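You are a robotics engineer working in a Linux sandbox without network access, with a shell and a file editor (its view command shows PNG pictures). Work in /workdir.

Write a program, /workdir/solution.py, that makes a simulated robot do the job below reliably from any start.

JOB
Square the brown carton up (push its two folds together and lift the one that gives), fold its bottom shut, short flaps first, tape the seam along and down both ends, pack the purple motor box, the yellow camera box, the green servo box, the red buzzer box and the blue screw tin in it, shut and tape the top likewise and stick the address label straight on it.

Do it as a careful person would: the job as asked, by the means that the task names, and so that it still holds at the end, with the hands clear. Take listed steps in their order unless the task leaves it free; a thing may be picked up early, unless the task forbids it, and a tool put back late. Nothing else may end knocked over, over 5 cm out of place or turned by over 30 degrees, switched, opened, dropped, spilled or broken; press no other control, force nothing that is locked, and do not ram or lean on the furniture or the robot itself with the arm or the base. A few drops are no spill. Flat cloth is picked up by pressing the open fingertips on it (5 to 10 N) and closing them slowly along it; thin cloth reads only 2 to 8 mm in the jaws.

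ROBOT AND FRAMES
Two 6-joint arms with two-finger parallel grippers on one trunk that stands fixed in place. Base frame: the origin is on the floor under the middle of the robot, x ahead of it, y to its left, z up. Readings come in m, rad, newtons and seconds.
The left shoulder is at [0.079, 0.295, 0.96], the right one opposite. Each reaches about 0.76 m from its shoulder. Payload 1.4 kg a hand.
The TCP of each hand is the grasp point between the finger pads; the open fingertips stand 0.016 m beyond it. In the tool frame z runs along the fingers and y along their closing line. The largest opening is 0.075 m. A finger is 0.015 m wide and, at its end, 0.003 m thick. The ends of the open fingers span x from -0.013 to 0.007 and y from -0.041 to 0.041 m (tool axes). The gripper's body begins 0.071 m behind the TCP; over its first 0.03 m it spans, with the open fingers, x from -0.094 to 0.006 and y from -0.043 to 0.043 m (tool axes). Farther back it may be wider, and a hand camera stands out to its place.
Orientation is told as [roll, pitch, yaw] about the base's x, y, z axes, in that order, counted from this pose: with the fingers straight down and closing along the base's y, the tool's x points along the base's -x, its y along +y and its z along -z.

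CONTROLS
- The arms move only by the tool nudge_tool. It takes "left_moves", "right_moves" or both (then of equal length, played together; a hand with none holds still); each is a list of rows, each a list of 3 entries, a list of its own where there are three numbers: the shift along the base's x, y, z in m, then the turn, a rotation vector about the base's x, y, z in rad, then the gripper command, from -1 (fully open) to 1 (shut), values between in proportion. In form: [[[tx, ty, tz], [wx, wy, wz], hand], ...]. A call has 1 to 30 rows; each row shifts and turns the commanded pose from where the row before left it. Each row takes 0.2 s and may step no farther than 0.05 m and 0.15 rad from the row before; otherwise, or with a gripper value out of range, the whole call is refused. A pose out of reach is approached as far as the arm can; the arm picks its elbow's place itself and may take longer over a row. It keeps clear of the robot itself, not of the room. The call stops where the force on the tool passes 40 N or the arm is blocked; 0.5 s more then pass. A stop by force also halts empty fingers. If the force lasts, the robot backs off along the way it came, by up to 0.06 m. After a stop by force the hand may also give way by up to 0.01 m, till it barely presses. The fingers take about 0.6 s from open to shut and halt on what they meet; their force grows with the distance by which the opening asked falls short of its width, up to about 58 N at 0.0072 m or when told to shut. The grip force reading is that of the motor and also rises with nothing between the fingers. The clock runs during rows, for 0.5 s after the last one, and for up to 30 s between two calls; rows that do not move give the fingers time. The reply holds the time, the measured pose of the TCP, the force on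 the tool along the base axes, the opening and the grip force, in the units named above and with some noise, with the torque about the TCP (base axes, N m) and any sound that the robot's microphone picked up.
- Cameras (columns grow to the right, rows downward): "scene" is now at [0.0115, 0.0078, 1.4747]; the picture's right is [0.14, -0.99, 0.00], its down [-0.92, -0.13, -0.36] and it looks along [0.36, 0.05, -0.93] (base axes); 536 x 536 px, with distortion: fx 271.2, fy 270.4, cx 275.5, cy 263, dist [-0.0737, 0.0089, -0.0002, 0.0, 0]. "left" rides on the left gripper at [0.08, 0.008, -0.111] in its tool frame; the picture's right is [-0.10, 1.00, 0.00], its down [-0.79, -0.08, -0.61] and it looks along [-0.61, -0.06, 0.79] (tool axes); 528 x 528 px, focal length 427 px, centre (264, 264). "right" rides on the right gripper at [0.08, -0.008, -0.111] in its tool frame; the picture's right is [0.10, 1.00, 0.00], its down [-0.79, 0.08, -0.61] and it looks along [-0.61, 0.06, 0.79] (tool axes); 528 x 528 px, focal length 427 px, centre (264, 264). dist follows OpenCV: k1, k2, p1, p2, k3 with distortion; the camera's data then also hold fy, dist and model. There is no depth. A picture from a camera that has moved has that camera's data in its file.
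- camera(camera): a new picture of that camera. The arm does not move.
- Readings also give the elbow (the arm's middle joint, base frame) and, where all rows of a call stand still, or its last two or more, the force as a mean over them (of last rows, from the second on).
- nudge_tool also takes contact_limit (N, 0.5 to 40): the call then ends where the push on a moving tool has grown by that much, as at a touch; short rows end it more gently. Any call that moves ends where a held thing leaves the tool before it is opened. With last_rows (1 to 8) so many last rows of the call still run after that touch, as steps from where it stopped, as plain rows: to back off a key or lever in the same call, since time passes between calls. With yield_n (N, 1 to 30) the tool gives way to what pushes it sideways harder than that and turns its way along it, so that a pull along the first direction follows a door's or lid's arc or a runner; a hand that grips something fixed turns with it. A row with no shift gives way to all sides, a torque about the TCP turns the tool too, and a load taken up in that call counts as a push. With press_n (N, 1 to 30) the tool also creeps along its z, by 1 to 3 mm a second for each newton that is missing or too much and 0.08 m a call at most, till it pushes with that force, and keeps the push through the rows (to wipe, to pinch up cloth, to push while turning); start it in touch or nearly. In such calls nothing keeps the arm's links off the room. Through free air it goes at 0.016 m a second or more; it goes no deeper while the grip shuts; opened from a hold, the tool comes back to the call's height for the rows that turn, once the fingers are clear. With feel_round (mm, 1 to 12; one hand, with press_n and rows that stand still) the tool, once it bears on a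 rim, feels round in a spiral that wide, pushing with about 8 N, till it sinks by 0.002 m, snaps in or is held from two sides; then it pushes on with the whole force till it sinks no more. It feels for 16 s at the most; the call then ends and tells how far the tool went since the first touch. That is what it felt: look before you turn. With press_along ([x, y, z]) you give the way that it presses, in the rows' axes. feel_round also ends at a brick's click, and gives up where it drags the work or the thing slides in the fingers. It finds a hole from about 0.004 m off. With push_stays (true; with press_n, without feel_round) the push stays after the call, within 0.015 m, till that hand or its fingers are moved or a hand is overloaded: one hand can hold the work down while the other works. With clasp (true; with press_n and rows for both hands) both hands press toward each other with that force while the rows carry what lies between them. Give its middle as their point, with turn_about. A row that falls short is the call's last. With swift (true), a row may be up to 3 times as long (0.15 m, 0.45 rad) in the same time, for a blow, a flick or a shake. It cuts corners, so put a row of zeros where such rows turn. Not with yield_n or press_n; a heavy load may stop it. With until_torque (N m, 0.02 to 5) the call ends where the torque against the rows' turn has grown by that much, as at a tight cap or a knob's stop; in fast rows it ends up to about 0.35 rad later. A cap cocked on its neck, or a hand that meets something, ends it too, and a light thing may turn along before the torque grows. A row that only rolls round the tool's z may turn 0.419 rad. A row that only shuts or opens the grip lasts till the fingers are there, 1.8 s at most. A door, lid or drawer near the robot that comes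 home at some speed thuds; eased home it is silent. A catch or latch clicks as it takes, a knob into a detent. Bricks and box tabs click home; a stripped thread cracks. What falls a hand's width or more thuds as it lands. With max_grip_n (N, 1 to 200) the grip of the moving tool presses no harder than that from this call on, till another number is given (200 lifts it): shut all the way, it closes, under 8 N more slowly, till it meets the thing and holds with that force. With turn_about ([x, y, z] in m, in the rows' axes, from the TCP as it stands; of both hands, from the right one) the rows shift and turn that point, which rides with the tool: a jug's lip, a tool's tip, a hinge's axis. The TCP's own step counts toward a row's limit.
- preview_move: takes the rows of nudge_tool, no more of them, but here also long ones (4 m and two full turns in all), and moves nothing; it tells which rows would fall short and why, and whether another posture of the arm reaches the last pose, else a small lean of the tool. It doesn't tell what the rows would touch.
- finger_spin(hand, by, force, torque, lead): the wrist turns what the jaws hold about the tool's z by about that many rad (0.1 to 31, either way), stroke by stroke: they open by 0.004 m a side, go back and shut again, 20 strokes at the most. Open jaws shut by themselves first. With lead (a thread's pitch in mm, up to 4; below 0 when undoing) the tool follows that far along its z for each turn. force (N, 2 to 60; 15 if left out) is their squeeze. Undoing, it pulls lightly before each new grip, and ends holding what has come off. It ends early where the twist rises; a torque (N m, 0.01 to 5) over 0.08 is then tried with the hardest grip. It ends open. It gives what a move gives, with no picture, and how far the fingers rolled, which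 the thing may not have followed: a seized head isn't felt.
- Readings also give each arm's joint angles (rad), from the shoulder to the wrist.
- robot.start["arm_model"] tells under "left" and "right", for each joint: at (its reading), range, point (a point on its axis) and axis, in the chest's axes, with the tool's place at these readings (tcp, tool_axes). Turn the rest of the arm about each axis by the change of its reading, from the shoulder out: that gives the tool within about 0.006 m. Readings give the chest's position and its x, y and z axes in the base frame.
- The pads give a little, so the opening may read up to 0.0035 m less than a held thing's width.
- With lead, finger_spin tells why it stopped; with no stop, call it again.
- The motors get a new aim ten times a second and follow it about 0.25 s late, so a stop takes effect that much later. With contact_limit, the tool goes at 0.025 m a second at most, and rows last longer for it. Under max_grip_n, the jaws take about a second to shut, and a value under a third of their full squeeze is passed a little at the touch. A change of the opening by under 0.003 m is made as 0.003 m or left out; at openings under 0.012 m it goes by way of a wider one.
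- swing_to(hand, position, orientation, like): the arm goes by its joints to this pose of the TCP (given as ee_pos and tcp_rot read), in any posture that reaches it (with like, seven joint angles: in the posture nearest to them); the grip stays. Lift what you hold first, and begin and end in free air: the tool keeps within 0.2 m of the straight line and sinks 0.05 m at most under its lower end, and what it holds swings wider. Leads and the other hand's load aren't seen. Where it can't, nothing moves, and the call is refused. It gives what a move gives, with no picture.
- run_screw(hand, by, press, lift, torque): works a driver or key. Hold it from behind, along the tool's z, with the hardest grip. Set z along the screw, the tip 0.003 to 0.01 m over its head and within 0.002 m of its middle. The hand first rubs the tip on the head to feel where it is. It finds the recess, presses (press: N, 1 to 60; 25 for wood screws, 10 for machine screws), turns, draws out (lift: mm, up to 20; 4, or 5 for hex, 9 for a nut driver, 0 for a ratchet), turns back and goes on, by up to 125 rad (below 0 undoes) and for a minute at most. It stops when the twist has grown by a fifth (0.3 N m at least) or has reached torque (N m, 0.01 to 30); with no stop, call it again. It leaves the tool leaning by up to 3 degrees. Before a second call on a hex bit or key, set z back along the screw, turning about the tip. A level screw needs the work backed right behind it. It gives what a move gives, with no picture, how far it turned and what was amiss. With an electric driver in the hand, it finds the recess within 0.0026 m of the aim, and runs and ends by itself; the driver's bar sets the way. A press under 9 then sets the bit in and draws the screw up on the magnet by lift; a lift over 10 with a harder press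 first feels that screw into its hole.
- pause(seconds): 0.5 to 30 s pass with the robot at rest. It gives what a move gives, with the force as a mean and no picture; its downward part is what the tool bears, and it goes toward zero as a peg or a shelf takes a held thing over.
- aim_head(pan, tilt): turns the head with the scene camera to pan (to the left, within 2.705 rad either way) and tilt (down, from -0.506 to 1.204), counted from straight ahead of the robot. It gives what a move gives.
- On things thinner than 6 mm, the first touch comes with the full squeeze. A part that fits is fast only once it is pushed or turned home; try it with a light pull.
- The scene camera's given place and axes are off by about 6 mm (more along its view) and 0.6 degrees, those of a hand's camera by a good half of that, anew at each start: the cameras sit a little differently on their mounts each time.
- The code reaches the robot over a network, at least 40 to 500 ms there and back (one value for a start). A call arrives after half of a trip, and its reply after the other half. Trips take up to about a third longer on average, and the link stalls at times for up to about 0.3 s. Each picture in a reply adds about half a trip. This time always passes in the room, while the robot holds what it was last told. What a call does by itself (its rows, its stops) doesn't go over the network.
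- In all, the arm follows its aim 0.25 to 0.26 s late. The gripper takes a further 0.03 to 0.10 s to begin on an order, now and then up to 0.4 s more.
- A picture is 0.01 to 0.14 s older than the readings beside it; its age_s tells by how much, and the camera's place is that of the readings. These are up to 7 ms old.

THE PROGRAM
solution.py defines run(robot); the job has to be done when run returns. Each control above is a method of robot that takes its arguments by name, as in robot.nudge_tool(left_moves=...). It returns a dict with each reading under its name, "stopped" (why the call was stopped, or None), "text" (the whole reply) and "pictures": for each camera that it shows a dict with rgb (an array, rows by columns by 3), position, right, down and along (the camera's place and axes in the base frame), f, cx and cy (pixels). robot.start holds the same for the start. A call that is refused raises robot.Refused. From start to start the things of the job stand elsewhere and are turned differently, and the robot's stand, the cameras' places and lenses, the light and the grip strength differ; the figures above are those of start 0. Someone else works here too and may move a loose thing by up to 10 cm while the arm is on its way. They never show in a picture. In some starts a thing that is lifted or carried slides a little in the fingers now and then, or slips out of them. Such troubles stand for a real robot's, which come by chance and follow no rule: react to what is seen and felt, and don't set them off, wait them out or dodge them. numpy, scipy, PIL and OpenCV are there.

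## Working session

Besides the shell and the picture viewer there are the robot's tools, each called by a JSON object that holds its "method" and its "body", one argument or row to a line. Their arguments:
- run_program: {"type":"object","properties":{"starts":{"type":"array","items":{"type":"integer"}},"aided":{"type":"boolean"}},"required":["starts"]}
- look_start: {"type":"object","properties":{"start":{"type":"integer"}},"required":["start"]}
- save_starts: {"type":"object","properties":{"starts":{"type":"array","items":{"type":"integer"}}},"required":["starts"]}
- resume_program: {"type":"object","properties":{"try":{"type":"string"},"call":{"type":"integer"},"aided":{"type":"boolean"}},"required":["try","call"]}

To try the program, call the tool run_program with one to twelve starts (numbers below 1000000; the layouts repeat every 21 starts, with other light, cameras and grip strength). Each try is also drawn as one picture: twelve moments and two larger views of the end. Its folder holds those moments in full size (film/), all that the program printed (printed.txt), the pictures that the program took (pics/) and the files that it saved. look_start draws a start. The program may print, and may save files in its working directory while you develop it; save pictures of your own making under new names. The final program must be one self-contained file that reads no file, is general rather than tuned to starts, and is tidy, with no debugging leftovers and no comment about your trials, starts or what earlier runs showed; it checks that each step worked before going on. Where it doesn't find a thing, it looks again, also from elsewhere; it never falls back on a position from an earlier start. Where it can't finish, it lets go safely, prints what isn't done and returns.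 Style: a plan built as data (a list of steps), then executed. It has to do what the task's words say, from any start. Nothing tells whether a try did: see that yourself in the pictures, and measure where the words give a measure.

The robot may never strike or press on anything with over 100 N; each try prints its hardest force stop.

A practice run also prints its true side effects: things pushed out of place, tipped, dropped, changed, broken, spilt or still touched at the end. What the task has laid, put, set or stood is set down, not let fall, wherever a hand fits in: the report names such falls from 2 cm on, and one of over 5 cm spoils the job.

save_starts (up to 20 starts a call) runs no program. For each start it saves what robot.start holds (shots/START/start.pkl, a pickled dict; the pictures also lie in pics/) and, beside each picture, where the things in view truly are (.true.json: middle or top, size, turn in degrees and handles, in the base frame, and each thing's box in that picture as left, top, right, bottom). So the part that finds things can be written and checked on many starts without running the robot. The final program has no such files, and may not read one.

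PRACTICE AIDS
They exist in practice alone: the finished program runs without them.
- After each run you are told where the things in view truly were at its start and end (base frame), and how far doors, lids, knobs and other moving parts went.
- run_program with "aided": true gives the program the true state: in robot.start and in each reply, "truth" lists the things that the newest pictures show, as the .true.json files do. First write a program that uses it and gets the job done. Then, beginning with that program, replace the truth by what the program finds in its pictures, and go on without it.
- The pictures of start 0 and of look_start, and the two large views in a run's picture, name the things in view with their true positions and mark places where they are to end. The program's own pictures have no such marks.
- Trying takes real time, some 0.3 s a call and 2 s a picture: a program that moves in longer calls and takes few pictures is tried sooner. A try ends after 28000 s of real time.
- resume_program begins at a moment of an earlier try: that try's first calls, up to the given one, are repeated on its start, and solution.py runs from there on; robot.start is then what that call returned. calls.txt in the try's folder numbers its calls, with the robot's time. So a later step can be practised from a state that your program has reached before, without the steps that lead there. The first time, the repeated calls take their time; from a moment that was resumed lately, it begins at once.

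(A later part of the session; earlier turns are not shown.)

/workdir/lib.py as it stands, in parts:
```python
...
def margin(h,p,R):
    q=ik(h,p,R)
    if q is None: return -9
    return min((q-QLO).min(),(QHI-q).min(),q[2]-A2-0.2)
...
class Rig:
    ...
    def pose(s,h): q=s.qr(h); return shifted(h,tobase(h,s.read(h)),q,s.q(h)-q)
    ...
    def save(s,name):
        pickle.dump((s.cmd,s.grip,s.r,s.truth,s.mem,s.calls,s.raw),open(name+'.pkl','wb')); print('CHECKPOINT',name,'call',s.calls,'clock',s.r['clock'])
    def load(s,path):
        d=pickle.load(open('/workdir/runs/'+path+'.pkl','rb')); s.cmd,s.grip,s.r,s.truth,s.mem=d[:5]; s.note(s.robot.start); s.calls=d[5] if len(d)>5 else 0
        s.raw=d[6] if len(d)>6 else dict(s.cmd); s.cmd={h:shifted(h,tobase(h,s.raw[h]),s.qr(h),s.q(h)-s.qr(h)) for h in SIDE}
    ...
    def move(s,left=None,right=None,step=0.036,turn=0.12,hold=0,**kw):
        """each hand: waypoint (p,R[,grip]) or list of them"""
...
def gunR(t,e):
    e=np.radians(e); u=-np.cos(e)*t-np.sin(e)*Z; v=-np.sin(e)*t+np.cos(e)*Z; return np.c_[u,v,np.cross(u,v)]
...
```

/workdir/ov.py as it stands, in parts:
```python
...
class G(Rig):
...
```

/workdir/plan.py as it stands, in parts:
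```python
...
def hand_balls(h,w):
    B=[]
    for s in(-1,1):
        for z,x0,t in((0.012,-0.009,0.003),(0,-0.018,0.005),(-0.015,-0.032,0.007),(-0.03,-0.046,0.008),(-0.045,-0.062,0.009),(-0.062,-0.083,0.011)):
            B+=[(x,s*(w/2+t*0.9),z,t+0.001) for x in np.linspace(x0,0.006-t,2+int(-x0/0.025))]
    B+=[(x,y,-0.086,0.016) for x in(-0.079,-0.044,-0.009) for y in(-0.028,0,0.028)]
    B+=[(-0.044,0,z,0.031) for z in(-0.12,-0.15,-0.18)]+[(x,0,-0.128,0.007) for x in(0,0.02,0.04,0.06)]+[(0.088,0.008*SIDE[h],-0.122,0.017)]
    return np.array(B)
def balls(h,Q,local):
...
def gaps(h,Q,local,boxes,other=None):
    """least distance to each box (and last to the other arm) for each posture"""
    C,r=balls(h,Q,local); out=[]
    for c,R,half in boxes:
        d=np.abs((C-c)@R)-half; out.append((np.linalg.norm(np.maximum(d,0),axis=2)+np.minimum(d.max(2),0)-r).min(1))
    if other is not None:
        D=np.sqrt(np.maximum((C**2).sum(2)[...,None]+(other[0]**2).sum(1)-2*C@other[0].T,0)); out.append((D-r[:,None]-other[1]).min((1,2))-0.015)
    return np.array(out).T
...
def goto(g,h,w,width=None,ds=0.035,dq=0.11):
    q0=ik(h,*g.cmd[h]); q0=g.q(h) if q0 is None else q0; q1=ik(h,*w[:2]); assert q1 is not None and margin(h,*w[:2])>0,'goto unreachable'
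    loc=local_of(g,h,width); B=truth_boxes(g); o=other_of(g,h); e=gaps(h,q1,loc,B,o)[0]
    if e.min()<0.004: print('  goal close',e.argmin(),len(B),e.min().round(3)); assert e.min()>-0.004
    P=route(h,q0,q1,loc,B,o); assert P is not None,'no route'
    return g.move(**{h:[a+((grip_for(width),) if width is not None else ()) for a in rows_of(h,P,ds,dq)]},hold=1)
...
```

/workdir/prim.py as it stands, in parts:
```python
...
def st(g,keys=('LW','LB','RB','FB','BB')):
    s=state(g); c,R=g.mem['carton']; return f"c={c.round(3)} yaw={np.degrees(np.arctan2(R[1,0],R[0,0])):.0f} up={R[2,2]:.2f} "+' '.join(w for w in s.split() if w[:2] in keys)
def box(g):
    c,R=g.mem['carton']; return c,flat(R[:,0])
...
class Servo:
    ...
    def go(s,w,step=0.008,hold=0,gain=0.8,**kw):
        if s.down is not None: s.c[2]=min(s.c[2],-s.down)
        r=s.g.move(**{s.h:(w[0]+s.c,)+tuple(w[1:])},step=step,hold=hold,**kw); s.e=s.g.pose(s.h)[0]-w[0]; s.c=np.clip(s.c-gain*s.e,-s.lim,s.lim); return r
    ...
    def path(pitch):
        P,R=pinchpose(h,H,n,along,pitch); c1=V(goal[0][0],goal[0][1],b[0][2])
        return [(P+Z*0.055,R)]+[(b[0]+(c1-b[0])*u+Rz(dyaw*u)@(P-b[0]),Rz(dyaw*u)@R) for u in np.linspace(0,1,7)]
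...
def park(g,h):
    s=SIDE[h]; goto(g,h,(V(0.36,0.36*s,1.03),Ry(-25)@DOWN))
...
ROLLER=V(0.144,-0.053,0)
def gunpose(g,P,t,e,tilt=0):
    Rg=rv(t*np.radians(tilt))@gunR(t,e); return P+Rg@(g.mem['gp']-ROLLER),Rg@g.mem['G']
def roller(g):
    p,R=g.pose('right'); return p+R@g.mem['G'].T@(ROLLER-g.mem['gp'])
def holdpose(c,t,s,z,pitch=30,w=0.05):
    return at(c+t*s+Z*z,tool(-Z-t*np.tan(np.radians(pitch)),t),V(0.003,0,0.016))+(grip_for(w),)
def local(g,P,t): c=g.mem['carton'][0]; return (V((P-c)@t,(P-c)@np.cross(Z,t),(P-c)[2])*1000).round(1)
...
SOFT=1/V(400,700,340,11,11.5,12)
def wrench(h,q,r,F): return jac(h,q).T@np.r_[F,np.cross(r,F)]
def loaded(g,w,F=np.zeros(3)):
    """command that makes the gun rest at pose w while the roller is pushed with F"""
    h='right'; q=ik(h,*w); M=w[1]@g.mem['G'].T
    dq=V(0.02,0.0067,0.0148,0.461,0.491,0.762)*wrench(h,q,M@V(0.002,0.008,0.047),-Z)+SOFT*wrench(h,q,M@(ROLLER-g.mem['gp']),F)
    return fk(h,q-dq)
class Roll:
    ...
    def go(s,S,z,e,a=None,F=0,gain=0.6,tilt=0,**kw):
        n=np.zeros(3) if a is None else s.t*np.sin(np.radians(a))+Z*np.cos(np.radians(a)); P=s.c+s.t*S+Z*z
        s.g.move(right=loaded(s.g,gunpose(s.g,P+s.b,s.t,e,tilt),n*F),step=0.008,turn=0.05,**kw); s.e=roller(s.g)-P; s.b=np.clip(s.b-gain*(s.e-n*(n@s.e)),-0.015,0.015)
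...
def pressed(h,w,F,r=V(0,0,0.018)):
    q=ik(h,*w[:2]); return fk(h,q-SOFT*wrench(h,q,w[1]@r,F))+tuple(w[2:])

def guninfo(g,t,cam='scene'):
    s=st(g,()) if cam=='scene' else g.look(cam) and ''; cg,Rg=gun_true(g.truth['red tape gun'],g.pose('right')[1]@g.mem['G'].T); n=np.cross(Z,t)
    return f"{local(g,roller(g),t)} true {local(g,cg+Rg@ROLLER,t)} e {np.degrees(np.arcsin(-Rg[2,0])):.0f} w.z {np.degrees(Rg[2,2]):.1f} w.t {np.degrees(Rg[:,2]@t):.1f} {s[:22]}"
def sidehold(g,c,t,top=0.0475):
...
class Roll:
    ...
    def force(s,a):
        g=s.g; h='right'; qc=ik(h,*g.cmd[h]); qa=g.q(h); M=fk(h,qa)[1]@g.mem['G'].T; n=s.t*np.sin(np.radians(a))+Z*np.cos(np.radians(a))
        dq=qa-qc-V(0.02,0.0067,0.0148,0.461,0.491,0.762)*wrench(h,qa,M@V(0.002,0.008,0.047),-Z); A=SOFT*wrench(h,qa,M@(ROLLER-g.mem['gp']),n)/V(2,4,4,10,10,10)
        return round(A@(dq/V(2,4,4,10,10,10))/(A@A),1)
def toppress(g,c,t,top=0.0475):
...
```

```bash
cd /workdir; cat > t20.py <<'E'
from ov import *
g=G('070_start4/a'); locR=np.vstack([hand_balls('right',0.022),g.mem['load']['right']])
for cc,psi in(((0.455,-0.01),165),((0.40,-0.01),165),((0.5,-0.01),165),((0.455,-0.01),150),((0.455,0.05),165)):
  for top in(0.908,0.833):
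    t=Rz(psi)@X; c=V(*cc,top); W=[gunpose(g,c+t*s+Z*z,t,e) for s,z,e in[(-.124,-.055,78),(-.124,0,78),(-.10,.011,78)]]; m=min(margin('right',*w) for w in W)
    if m<0: print(cc,psi,top,'unreach',m); continue
    C,r=balls('right',[ik('right',*w) for w in W],locR); oth=(C.reshape(-1,3),np.tile(r,len(C))); o=[]
    for s in(0,0.03,0.06):
        for p in(20,30,40,50):
            w=holdpose(c,t,s,0,p,0.036); mm=margin('left',*w[:2])
            if mm>0.05: o.append(f"{s}/{p}:{gaps('left',ik('left',*w[:2]),hand_balls('left',0.04),[],oth)[0,0]*1000:.0f}")
    print(cc,psi,top,round(m,2),' '.join(o))
E
python t20.py
```

```text
(0.455, -0.01) 165 0.908 0.57 0/20:-9 0/30:23 0/40:39 0/50:58 0.03/20:19 0.03/30:50 0.03/40:68 0.03/50:87 0.06/20:46 0.06/30:76 0.06/40:97 0.06/50:116
(0.455, -0.01) 165 0.833 0.66 0/20:-9 0/30:23 0/40:39 0/50:58 0.03/20:19 0.03/30:50 0.03/40:68 0.03/50:87 0.06/20:46 0.06/30:76 0.06/40:97 0.06/50:116
(0.4, -0.01) 165 0.908 0.69 0/20:-7 0/30:23 0/40:39 0/50:58 0.03/20:21 0.03/30:50 0.03/40:68 0.03/50:87 0.06/20:47 0.06/30:77 0.06/40:97 0.06/50:116
(0.4, -0.01) 165 0.833 0.7 0/20:-7 0/30:23 0/40:39 0/50:58 0.03/20:21 0.03/30:50 0.03/40:68 0.03/50:87 0.06/20:47 0.06/30:77 0.06/40:97 0.06/50:116
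(0.5, -0.01) 165 0.908 unreach -0.053569496486831014
(0.5, -0.01) 165 0.833 0.59 0/20:-10 0/30:23 0/40:39 0/50:58 0.03/20:18 0.03/30:50 0.03/40:68 0.03/50:87 0.06/20:46 0.06/30:76 0.06/40:97 0.06/50:116
(0.455, -0.01) 150 0.908 0.9 0/20:-12 0/30:22 0/40:39 0/50:58 0.03/20:16 0.03/30:50 0.03/40:68 0.03/50:87 0.06/20:45 0.06/30:77 0.06/40:97 0.06/50:116
(0.455, -0.01) 150 0.833 0.9 0/20:-12 0/30:22 0/40:39 0/50:58 0.03/20:16 0.03/30:50 0.03/40:68 0.03/50:87 0.06/20:45 0.06/30:77 0.06/40:97 0.06/50:116
(0.455, 0.05) 165 0.908 0.43 0/20:-11 0/30:23 0/40:39 0/50:58 0.03/20:18 0.03/30:50 0.03/40:68 0.03/50:87 0.06/20:46 0.06/30:76 0.06/40:97 0.06/50:116
(0.455, 0.05) 165 0.833 0.77 0/20:-11 0/30:23 0/40:39 0/50:58 0.03/20:18 0.03/30:50 0.03/40:68 0.03/50:87 0.06/20:46 0.06/30:76 0.06/40:97 0.06/50:116
```

```bash
cd /workdir; sed -i 's/{s\[:22\]}"/{s[:24]}"/' prim.py; cat > solution.py <<'E'
import sys; sys.path.insert(0,'/workdir')
from prim import *
def run(robot):
    g=Rig(robot); g.load('070_start4/a'); st(g); c,t=box(g); n=np.cross(t,Z); r=Roll(g,c,t); r.b=g.mem['b']
    def info(tag,a=0): print(tag,r.force(a),guninfo(g,t)[20:])
    r.go(-0.135,-0.008,78); B=g.cmd['left']; g.move(left=(B[0]+t*0.03,B[1]))
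    HP=lambda z,w:holdpose(c,t,0.03,z,30,w)
    goto(g,'left',HP(0.115,0.055),0.055); s=Servo(g,'left'); s.go(HP(0.10,0.055))
    for z in(0.085,0.07,0.058,0.05): s.go(HP(z,0.055-(0.085-z)*0.5))
    A=HP(0.047,0.036); A=(A[0]+s.c*V(1,1,0),)+A[1:]; g.move(left=pressed('left',A,Z*16),step=0.005,turn=0.03,hold=2); print(g.force('left'),(g.pose('left')[0]-A[0])*1000,st(g)); r.c,_=box(g)
    r.go(-0.128,-0.008,78); g.mem.update(b=r.b,A=A); g.save('a')
    r.go(-0.124,-0.008,78,-90,1); r.go(-0.124,-0.008,78,-90,4.5); info('wall',-90)
    for z in(0.005,0.02,0.032,0.04,0.042): r.go(-0.124,z,78,-90,4.5); info(z,-90)
    r.d={}; r.go(-0.125,0.042,78); info('rest',-90)
    for a in(-90,-45,0): r.go(-0.1135+0.0125*np.sin(np.radians(a)),0.047+0.0125*np.cos(np.radians(a)),77)
    r.go(-0.108,0.058,76); info('over'); r.go(-0.108,0.057,76,0,4.5); r.go(-0.098,0.057,76,0,4.5); info('press')
    g.move(left=A,step=0.008); p,R=A[:2]; g.move(left=[(p+Z*0.02,R),(p+Z*0.025+n*0.11+t*0.04,R,1.0)],step=0.02); g.mem['b']=r.b; g.save('b')
    for S in np.arange(-0.07,0.09,0.03): r.go(S,0.057,np.interp(S,[-0.1,0.1],[74,43]),0,4.5); info(round(S,2))
    r.go(0.095,0.057,43,0,4.5)
    w=toppress(g,c,t); goto(g,'left',(w[0]+Z*0.03,w[1]),0); s=Servo(g,'left'); s.go((w[0]+Z*0.008,w[1])); w=(w[0]+s.c*V(1,1,0),w[1]); g.move(left=w,step=0.01); g.move(left=pressed('left',w,Z*18),step=0.005,turn=0.03,hold=2); print(g.force('left'),g.pose('left')[0]-w[0]); g.mem.update(b=r.b,w=w,d=r.d); g.save('c')
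    r.go(0.105,0.057,41,0,4.5); info(105); r.d={}; r.go(0.105,0.059,41); info('off')
    for a in(0,45,90): r.go(0.1135+0.0125*np.sin(np.radians(a)),0.047+0.0125*np.cos(np.radians(a)),38)
    r.go(0.126,0.04,38); info('side',90)
    for z,F in((0.04,1.5),(0.04,4.5),(0.028,4.5),(0.015,4.5),(0,4.5),(-0.008,4.5)): r.go(0.124,z,38,90,F); info(z,90)
    g.mem.update(b=r.b,d=r.d); g.save('d')
    for e in(46,54,62): r.go(0.124+max(0,e-52)*0.0006,-0.008,e,90,2.9); info(e,90)
    p,R=g.cmd['right']; g.move(right=[(p+t*0.07,R)],step=0.01); print('away'); g.move(right=[(p+t*0.07+Z*0.09,R)],step=0.01)
    g.move(left=[w,(w[0]+Z*0.03,w[1])],step=0.01); park(g,'left'); goto(g,'right',gunpose(g,V(0.5,-0.3,0.9),t,50)); print(st(g)); g.save('e')
E
```

```text
(no output)
```

{"method": "resume_program", "body": {
  "try": "070_start4",
  "call": 230,
  "aided": true
}}

```text
start 4: the program ran to its end; ended at 385 s after 87 calls; force stops 0; side effects: pc carton left is still touched; pc gun is still touched; picture: runs/071_start4/film.png
truly, at the start (base frame, m): brown carton middle [0.453, 0.122, 0.742], turned -90.0 degrees; purple motor box middle [0.457, 0.342, 0.764], turned 11.0 degrees; brown carton inside top [0.414, 0.122, 0.818], turned -90.0 degrees; yellow camera box middle [0.638, -0.199, 0.758], turned -35.0 degrees; green servo box middle [0.503, -0.2, 0.757], turned -158.0 degrees; red buzzer box middle [0.374, 0.324, 0.753], turned 97.0 degrees; blue screw tin middle [0.631, -0.108, 0.756], turned -2.0 degrees; address label middle [0.608, 0.371, 0.815], turned -114.0 degrees; brown carton left bottom flap middle [0.373, 0.157, 0.748], turned to 0.0 degrees (shut 90.0, open 0.0); brown carton front bottom flap middle [0.37, 0.122,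 0.742], turned to 0.0 degrees (shut 90.0, open 0.0); brown carton left wall middle [0.453, 0.157, 0.748], turned to 2.0 degrees (shut 90.0, open 0.0); brown carton left top flap middle [0.533, 0.158, 0.748], turned to 0.0 degrees (shut 90.0, open 0.0); red tape gun middle [0.534, -0.318, 0.769], turned 3.0 degrees; brown carton front top flap middle [0.537, 0.122, 0.742], turned to 0.0 degrees (shut 90.0, open 0.0); brown carton back bottom flap middle [0.37, -0.028, 0.751], turned to 0.0 degrees (shut 90.0, open 0.0); brown carton back wall middle [0.454, -0.028, 0.751], turned to 178.0 degrees (shut 90.0, open 0.0)
truly, at the end (base frame, m): brown carton middle [0.281, 0.026, 0.842], turned 3.0 degrees; purple motor box middle [0.457, 0.342, 0.764], turned 11.0 degrees; brown carton inside top [0.265, 0.102, 0.879], turned 3.0 degrees; yellow camera box middle [0.638, -0.199, 0.758], turned -35.0 degrees; green servo box middle [0.503, -0.2, 0.757], turned -158.0 degrees; red buzzer box middle [0.374, 0.324, 0.753], turned 97.0 degrees; blue screw tin middle [0.631, -0.108, 0.756], turned -2.0 degrees; address label middle [0.608, 0.371, 0.815], turned -114.0 degrees; red tape gun middle [0.442, -0.285, 1.047], turned -19.0 degrees; brown carton back bottom flap middle [0.267, 0.141, 0.886], turned to 89.9 degrees (shut 90.0, open 0.0); brown carton right bottom flap middle [0.337, 0.107, 0.905], turned to 92.6 degrees (shut 90.0, open 0.0); brown carton right wall middle [0.386, 0.107, 0.88], turned to 87.6 degrees (shut 90.0, open 0.0); brown carton front bottom flap middle [0.264, 0.064, 0.885], turned to 90.0 degrees (shut 90.0, open 0.0); brown carton right top flap middle [0.413, 0.107, 0.805], turned to 0.0 degrees (shut 90.0, open 0.0); brown carton left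 bottom flap middle [0.198, 0.098, 0.856], turned to 91.8 degrees (shut 90.0, open 0.0); label feeder middle [0.632, 0.36, 0.777], turned -114.0 degrees
truly, parts that move: brown carton left bottom flap turns from 90 (shut) to 0 (open) degrees: 0 at the start, 0 to 92 on the way, 91.8 at the end; brown carton front bottom flap turns from 90 (shut) to 0 (open) degrees: 0 at the start, 0 to 90.4 on the way, 90 at the end; brown carton left wall turns from 90 (shut) to 0 (open) degrees: 2 at the start, 2 to 87.7 on the way, 87.6 at the end; brown carton left top flap turns from 90 (shut) to 0 (open) degrees: 0 at the start, 0 to 1.1 on the way, 1 at the end; brown carton front top flap turns from 90 (shut) to 0 (open) degrees: 0 at the start, -0.7 to 0.6 on the way, -0.7 at the end; brown carton back bottom flap turns from 90 (shut) to 0 (open) degrees: 0 at the start, 0 to 90.4 on the way, 89.9 at the end; brown carton back wall turns from 90 (shut) to 0 (open) degrees: 178 at the start, 92.3 to 178 on the way, 92.3 at the end; brown carton right bottom flap turns from 90 (shut) to 0 (open) degrees: 93.4 at the start, 92.6 to 93.4 on the way, 92.6 at the end
 0.861]
0.042 4.2 7] true [-123.1    0.8   45.4] e 77 w.z 0.1 w.t -1.5 c=[ 0.449 -0.01   0.861]
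rest -0.3 6] true [-128.4   -1.7   46.6] e 78 w.z -0.0 w.t -1.0 c=[ 0.449 -0.01   0.861]
over -0.7 3] true [-114.5    1.6   56.1] e 76 w.z 0.0 w.t -0.4 c=[ 0.449 -0.01   0.861]
press 2.7  ] true [-121.     7.7   48.9] e 75 w.z 2.0 w.t 0.3 c=[ 0.449 -0.01   0.861]
CHECKPOINT b call 267 clock 333.1
-0.07 -0.5 7] true [-122.8   12.9   26.4] e 74 w.z 4.0 w.t 0.2 c=[0.382 0.01  0.864] ya
  SOUND heard snap
-0.04 -1.0 9] true [-158.7  -12.9   23. ] e 70 w.z 4.0 w.t 1.0 c=[0.317 0.008 0.858] ya
-0.01 -1.0 4] true [-145.5  -19.7   29.1] e 65 w.z 5.0 w.t -0.6 c=[0.299 0.006 0.848] ya
0.02 -0.6 8] true [-130.1   -0.9   30.6] e 60 w.z 5.1 w.t 0.1 c=[0.294 0.03  0.846] ya
0.05 0.7 3] true [-125.9   17.7   41.2] e 54 w.z 5.0 w.t 0.2 c=[0.285 0.055 0.84 ] ya
0.08 2.6 1] true [-121.4   15.9   59.4] e 46 w.z 3.0 w.t 0.3 c=[0.28  0.065 0.836] ya
toppress (-0.03, 20, -20, 330) [0.002  0.0294] 0.04856834127109164
[ 0.8 -1.2  1.3] [-0.0177  0.0145 -0.0133]
CHECKPOINT c call 284 clock 353.0
105 5.6 9] true [-107.8   18.7   87. ] e 36 w.z 2.0 w.t 0.3 c=[0.276 0.07  0.834] ya
  SHORT right hand row 5 (row 5: the arm would meet the other arm; short by 0.005 m and 0.017 rad)
off 3.8 true [-92.9   8.7 102. ] e 37 w.z -0.9 w.t -0.1 c=[0.277 0.071 0.834] ya
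side 0.2 true [-47.5  21.8  69.2] e 36 w.z -6.0 w.t -0.8 c=[0.296 0.069 0.85 ] ya
0.04 1.1 true [-48.4  24.7  66.6] e 36 w.z -6.1 w.t -0.4 c=[0.301 0.069 0.853] ya
0.04 1.8 true [-56.2  39.6  64.4] e 34 w.z -4.0 w.t 1.2 c=[0.306 0.069 0.855] ya
0.028 -0.8 true [-63.9  48.3  58.2] e 31 w.z -4.0 w.t 3.2 c=[0.325 0.068 0.861] ya
0.015 -2.8 true [-70.   43.1  56.4] e 29 w.z -4.0 w.t 3.7 c=[0.328 0.068 0.862] ya
0 -4.7 true [-80.7  40.6  58.5] e 26 w.z -4.0 w.t 3.6 c=[0.328 0.07  0.862] ya
-0.008 -5.5 true [-81.6  40.5  55.6] e 25 w.z -4.1 w.t 4.0 c=[0.328 0.07  0.862] ya
CHECKPOINT d call 305 clock 366.9
46 -7.1 true [-95.   37.2  57.4] e 33 w.z -6.1 w.t 5.1 c=[0.328 0.073 0.862] ya
54 -6.9 true [-103.6   33.5   57.1] e 40 w.z -8.0 w.t 5.6 c=[0.328 0.074 0.862] ya
62 -6.3 3] true [-107.    32.    56.5] e 47 w.z -9.0 w.t 5.8 c=[0.328 0.076 0.862] ya
away
  SHORT right hand row 6 (row 6: the arm would meet the other arm; short by 0.009 m and 0.0 rad)
  SHORT left hand  row 6 (row 6: the arm would meet the other arm; short by 0.004 m and 0.0 rad)
c=[0.281 0.103 0.842] yaw=-178 up=-0.94 BB=90 RB=93 FB=90 LB=92
CHECKPOINT e call 317 clock 385.3
```

```bash
cd /workdir; head -14 runs/071*/printed.txt | cut -c1-130
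```

```text
[ 4.  -3.5 11.1] [ 1.0086  1.5872 -1.8628] c=[ 0.456 -0.013  0.861] yaw=162 up=-1.00 LW=87 LB=92 FB=90 BB=90
CHECKPOINT a call 242 clock 313.2
wall 3.7 9] true [-126.     4.6  -10. ] e 79 w.z 1.0 w.t -1.0 c=[ 0.449 -0.011  0.861]
  SOUND heard rip
0.005 4.1 2] true [-126.6   -0.8    4.5] e 78 w.z 0.0 w.t 0.5 c=[ 0.449 -0.011  0.861]
0.02 4.4 5] true [-124.9   -1.4   21.5] e 78 w.z -0.1 w.t 0.6 c=[ 0.449 -0.01   0.861]
  SOUND heard rip
0.032 4.4 3] true [-125.7    0.1   35.4] e 77 w.z -0.0 w.t 0.1 c=[ 0.449 -0.01   0.861]
  SOUND heard rip
0.04 4.2 3] true [-123.8    0.9   45.4] e 77 w.z -0.0 w.t 0.1 c=[ 0.449 -0.01   0.861]
0.042 4.2 7] true [-123.1    0.8   45.4] e 77 w.z 0.1 w.t -1.5 c=[ 0.449 -0.01   0.861]
rest -0.3 6] true [-128.4   -1.7   46.6] e 78 w.z -0.0 w.t -1.0 c=[ 0.449 -0.01   0.861]
over -0.7 3] true [-114.5    1.6   56.1] e 76 w.z 0.0 w.t -0.4 c=[ 0.449 -0.01   0.861]
press 2.7  ] true [-121.     7.7   48.9] e 75 w.z 2.0 w.t 0.3 c=[ 0.449 -0.01   0.861]
```

```bash
cd /workdir; cat >> prim.py <<'E'
GIVE=1/33
class Roll:
    """keeps the roller on a path in the carton's mid-plane; the frame c follows the faces it feels"""
    def __init__(s,g,c,t): s.g,s.c,s.t,s.b=g,c.copy(),t,np.zeros(3)
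    def normal(s,a): return s.t*np.sin(np.radians(a))+Z*np.cos(np.radians(a))
    def bend(s,M,F): r=M@(ROLLER-s.g.mem['gp']); w=M[:,2]; return np.cross(w*(w@np.cross(r,F))*GIVE,r)
    def go(s,S,z,e,a=0,F=0,gain=0.6,left=None,step=0.008,**kw):
        n=s.normal(a); P=s.c+s.t*S+Z*z; M=gunR(s.t,e)
        s.g.move(right=loaded(s.g,gunpose(s.g,P+s.b-s.bend(M,n*F),s.t,e),n*F),left=left,step=step,turn=0.05,**kw)
        s.F=s.force(a) if F else 0; s.at=roller(s.g)+s.bend(M,n*s.F); s.e=s.at-P; dn=n*(n@s.e)*(F>0); s.b=np.clip(s.b-gain*(s.e-dn),-0.015,0.015)
        if F>=3: s.c=s.c+0.7*dn; assert np.linalg.norm(s.e)<0.016,('lost',s.e)
    def force(s,a):
        g=s.g; h='right'; qc=ik(h,*g.cmd[h]); qa=g.q(h); M=fk(h,qa)[1]@g.mem['G'].T; n=s.normal(a)
        dq=qa-qc-V(0.02,0.0067,0.0148,0.461,0.491,0.762)*wrench(h,qa,M@V(0.002,0.008,0.047),-Z); A=SOFT*wrench(h,qa,M@(ROLLER-g.mem['gp']),n)/V(2,4,4,10,10,10)
        return round(A@(dq/V(2,4,4,10,10,10))/(A@A),1)
E
cat > solution.py <<'E'
import sys; sys.path.insert(0,'/workdir')
from prim import *
def run(robot):
    g=Rig(robot); g.load('071_start4/a'); c,t=box(g); n=np.cross(t,Z); r=Roll(g,c,t); r.b=g.mem['b']; A=g.mem['A']
    def info(tag): s=guninfo(g,t); print(tag,r.F,(r.e*1000).round(),'dc',local(g,r.c,t),s[s.index('true'):s.index('w.z')])
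    r.go(-0.124,-0.008,78,-90,1); r.go(-0.124,-0.008,78,-90,4.5,left=pressed('left',A,Z*16+t*3.5)); info('wall')
    for z in(0.008,0.024,0.036,0.04): r.go(-0.124,z,78,-90,4.5)
    info(z); r.go(-0.126,0.04,78,left=pressed('left',A,Z*10)); info('rest')
    for a in(-90,-45,0): r.go(-0.1135+0.0135*np.sin(np.radians(a)),0.047+0.0135*np.cos(np.radians(a)),77)
    r.go(-0.103,0.059,76); info('over'); r.go(-0.103,0.057,76,0,2); r.go(-0.103,0.057,76,0,4.5); info('press'); r.go(-0.095,0.057,76,0,4.5)
    g.move(left=A,step=0.008); p,R=A[:2]; g.move(left=[(p+Z*0.02,R),(p+Z*0.025+n*0.11+t*0.04,R,1.0)],step=0.02); g.mem.update(b=r.b,c=r.c); g.save('b')
    for S in np.arange(-0.07,0.09,0.03): r.go(S,0.057,np.interp(S,[-0.1,0.1],[74,43]),0,4.5)
    r.go(0.092,0.057,43,0,4.5); info(92)
    w=toppress(g,c,t); goto(g,'left',(w[0]+Z*0.03,w[1]),0); s=Servo(g,'left'); s.go((w[0]+Z*0.008,w[1])); w=(w[0]+s.c*V(1,1,0),w[1]); g.move(left=w,step=0.01); g.move(left=pressed('left',w,Z*18),step=0.005,turn=0.03,hold=2); print(g.force('left'),g.pose('left')[0]-w[0]); g.mem.update(b=r.b,w=w,c=r.c); g.save('c')
    r.go(0.103,0.057,41,0,4.5); info(103); r.go(0.103,0.060,41); info('off')
    for a in(0,45,90): r.go(0.1135+0.0135*np.sin(np.radians(a)),0.047+0.0135*np.cos(np.radians(a)),38)
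    r.go(0.127,0.037,38); info('side')
    r.go(0.124,0.037,38,90,1.5); r.go(0.124,0.037,38,90,4.5,left=pressed('left',w,Z*18-t*3)); info('press')
    for z in(0.024,0.008,-0.008): r.go(0.124,z,38,90,4.5); info(z)
    g.mem.update(b=r.b,c=r.c); g.save('d')
    for e in(46,54,62): r.go(0.124+max(0,e-52)*0.0006,-0.008,e,90,2.9); info(e)
    p,R=g.cmd['right']; g.move(right=[(p+t*0.07,R)],left=pressed('left',w,Z*10),step=0.01); print('away'); g.move(right=[(p+t*0.07+Z*0.09,R)],step=0.01)
    g.move(left=[w,(w[0]+Z*0.03,w[1])],step=0.01); park(g,'left'); goto(g,'right',gunpose(g,V(0.5,-0.3,0.9),t,50)); print(st(g)); g.save('e')
E
```

```text
(no output)
```

{"method": "resume_program", "body": {
  "try": "071_start4",
  "call": 242,
  "aided": true
}}

```text
start 4: the program ran to its end; ended at 381 s after 63 calls; force stops 0; side effects: pc gun is still touched; picture: runs/072_start4/film.png
truly, at the start (base frame, m): brown carton middle [0.453, 0.122, 0.742], turned -90.0 degrees; purple motor box middle [0.457, 0.342, 0.764], turned 11.0 degrees; brown carton inside top [0.414, 0.122, 0.818], turned -90.0 degrees; yellow camera box middle [0.638, -0.199, 0.758], turned -35.0 degrees; green servo box middle [0.503, -0.2, 0.757], turned -158.0 degrees; red buzzer box middle [0.374, 0.324, 0.753], turned 97.0 degrees; blue screw tin middle [0.631, -0.108, 0.756], turned -2.0 degrees; address label middle [0.608, 0.371, 0.815], turned -114.0 degrees; brown carton left bottom flap middle [0.373, 0.157, 0.748], turned to 0.0 degrees (shut 90.0, open 0.0); brown carton front bottom flap middle [0.37, 0.122, 0.742], turned to 0.0 degrees (shut 90.0, open 0.0); brown carton left wall middle [0.453, 0.157, 0.748], turned to 2.0 degrees (shut 90.0, open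 0.0); brown carton left top flap middle [0.533, 0.158, 0.748], turned to 0.0 degrees (shut 90.0, open 0.0); red tape gun middle [0.534, -0.318, 0.769], turned 3.0 degrees; brown carton front top flap middle [0.537, 0.122, 0.742], turned to 0.0 degrees (shut 90.0, open 0.0); brown carton back bottom flap middle [0.37, -0.028, 0.751], turned to 0.0 degrees (shut 90.0, open 0.0); brown carton back wall middle [0.454, -0.028, 0.751], turned to 178.0 degrees (shut 90.0, open 0.0)
truly, at the end (base frame, m): brown carton middle [0.429, -0.084, 0.861], turned -17.0 degrees; purple motor box middle [0.457, 0.342, 0.764], turned 11.0 degrees; brown carton inside top [0.451, -0.01, 0.901], turned -17.0 degrees; yellow camera box middle [0.638, -0.199, 0.758], turned -35.0 degrees; green servo box middle [0.503, -0.2, 0.757], turned -158.0 degrees; red buzzer box middle [0.374, 0.324, 0.753], turned 97.0 degrees; address label middle [0.608, 0.371, 0.815], turned -114.0 degrees; red tape gun middle [0.445, -0.287, 1.044], turned -19.0 degrees; brown carton front bottom flap middle [0.44, -0.047, 0.907], turned to 90.3 degrees (shut 90.0, open 0.0); brown carton left bottom flap middle [0.383, 0.009, 0.902], turned to 91.9 degrees (shut 90.0, open 0.0); brown carton back bottom flap middle [0.468, 0.025, 0.907], turned to 90.4 degrees (shut 90.0, open 0.0); brown carton front top flap middle [0.429, -0.083, 0.778], turned to 0.4 degrees (shut 90.0, open 0.0); brown carton back wall middle [0.479, 0.062, 0.861], turned to 92.5 degrees (shut 90.0, open 0.0); brown carton left wall middle [0.347, 0.021, 0.861], turned to 87.5 degrees (shut 90.0, open 0.0); label feeder middle [0.632, 0.36, 0.777], turned -114.0 degrees; brown carton left top flap middle [0.348, 0.021, 0.782], turned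 to 1.0 degrees (shut 90.0, open 0.0)
truly, parts that move: brown carton left bottom flap turns from 90 (shut) to 0 (open) degrees: 0 at the start, 0 to 92 on the way, 91.9 at the end; brown carton front bottom flap turns from 90 (shut) to 0 (open) degrees: 0 at the start, 0 to 90.4 on the way, 90.3 at the end; brown carton left wall turns from 90 (shut) to 0 (open) degrees: 2 at the start, 2 to 87.5 on the way, 87.5 at the end; brown carton left top flap turns from 90 (shut) to 0 (open) degrees: 0 at the start, 0 to 1.1 on the way, 1 at the end; brown carton front top flap turns from 90 (shut) to 0 (open) degrees: 0 at the start, 0 to 0.5 on the way, 0.4 at the end; brown carton back bottom flap turns from 90 (shut) to 0 (open) degrees: 0 at the start, 0 to 90.4 on the way, 90.4 at the end; brown carton back wall turns from 90 (shut) to 0 (open) degrees: 178 at the start, 92.5 to 178 on the way, 92.5 at the end; brown carton right bottom flap turns from 90 (shut) to 0 (open) degrees: 93.3 at the start, 93.3 to 93.3 on the way, 93.3 at the end
wall 4.4 [-2.  1.  0.] dc [-1.   0.3  0. ] true [-126.1   -0.    -6.7] e 77 
  SOUND heard rip
  SOUND heard rip
  SOUND heard rip
0.04 4.3 [-2.  2.  3.] dc [1.7 0.3 0. ] true [-124.1   -2.9   46.1] e 76 
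rest 0 [0. 2. 2.] dc [1.7 0.3 0. ] true [-123.8   -5.4   44.4] e 77 
over 0 [-8. -2. -4.] dc [1.7 0.3 0. ] true [-97.3   3.5  56. ] e 76 
press 2.8 [-6. -5. -4.] dc [ 1.7  0.3 -2.7] true [-98.7   5.9  56.2] e 77 
CHECKPOINT b call 263 clock 331.1
  SOUND heard rip
  SOUND heard rip
  SOUND heard rip
  SOUND heard rip
  SOUND heard rip
  SOUND heard rip
  SOUND heard rip
92 3.9 [-1. -0.  0.] dc [ 1.3  0.2 -4.1] true [93.1 -3.  56.6] e 41 
toppress (-0.03, 20, -20, 330) [0.002  0.0294] 0.048590189912956716
[-3.7  1.8  8.6] [-0.0042  0.0063 -0.0035]
CHECKPOINT c call 275 clock 350.7
103 4.2 [ 1. -1.  0.] dc [ 1.6  0.6 -3. ] true [105.2  -2.6  55.7] e 40 
off 0 [-0.  2.  0.] dc [ 1.6  0.6 -3. ] true [108.9  -5.   58.5] e 41 
side 0 [1. 0. 1.] dc [ 1.6  0.6 -3. ] true [129.2  -4.6  37. ] e 37 
  SOUND heard rip
press 4.2 [ 4. -5. -0.] dc [-2.1  0.6 -3. ] true [123.5  -2.5  36.4] e 38 
  SOUND heard rip
0.024 4.5 [ 1. -2. -0.] dc [-3.3  0.6 -3. ] true [122.8  -4.2  24.3] e 39 
0.008 4.7 [ 1. -1. -2.] dc [-3.6  0.8 -2.9] true [123.9  -6.5   7.2] e 39 
  SOUND heard rip
-0.008 4.7 [ 0.  0. -1.] dc [-3.9  0.6 -3. ] true [122.5  -6.4  -7.7] e 39 
CHECKPOINT d call 293 clock 363.2
46 3.2 [3. 7. 2.] dc [-3.9  0.6 -3. ] true [124.2 -12.8  -8.1] e 47 
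  SOUND heard snap
54 3.5 [ 0. 10.  4.] dc [-3.5  0.4 -3.3] true [127.6 -14.2  -6.2] e 55 
62 3.4 [ 1. 10.  6.] dc [-3.5  0.4 -3.3] true [132.7 -13.   -4.1] e 63 
away
  SHORT right hand row 6 (row 6: the arm would meet the other arm; short by 0.004 m and 0.0 rad)
c=[ 0.454 -0.012  0.861] yaw=162 up=-1.00 LW=88 FB=90 LB=92 BB=90
CHECKPOINT e call 305 clock 381.3
```

```bash
cd /workdir; ls; ls runs | tail -5
```

```text
__pycache__
ba.py
cal0.py
kin0.py
last.sh
lay.py
lib.py
mont.py
ov.py
pics
plan.py
pnp.py
prim.py
runs
see.py
shots
solution.py
start0
t1.py
t10.py
t11.py
t12.py
t13.py
t14.py
t15.py
t16.py
t17.py
t18.py
t19.py
t2.py
t20.py
t3.py
t4.py
t5.py
t6.py
t7.py
t8.py
t9.py
v
068_start4
069_start4
070_start4
071_start4
072_start4
```

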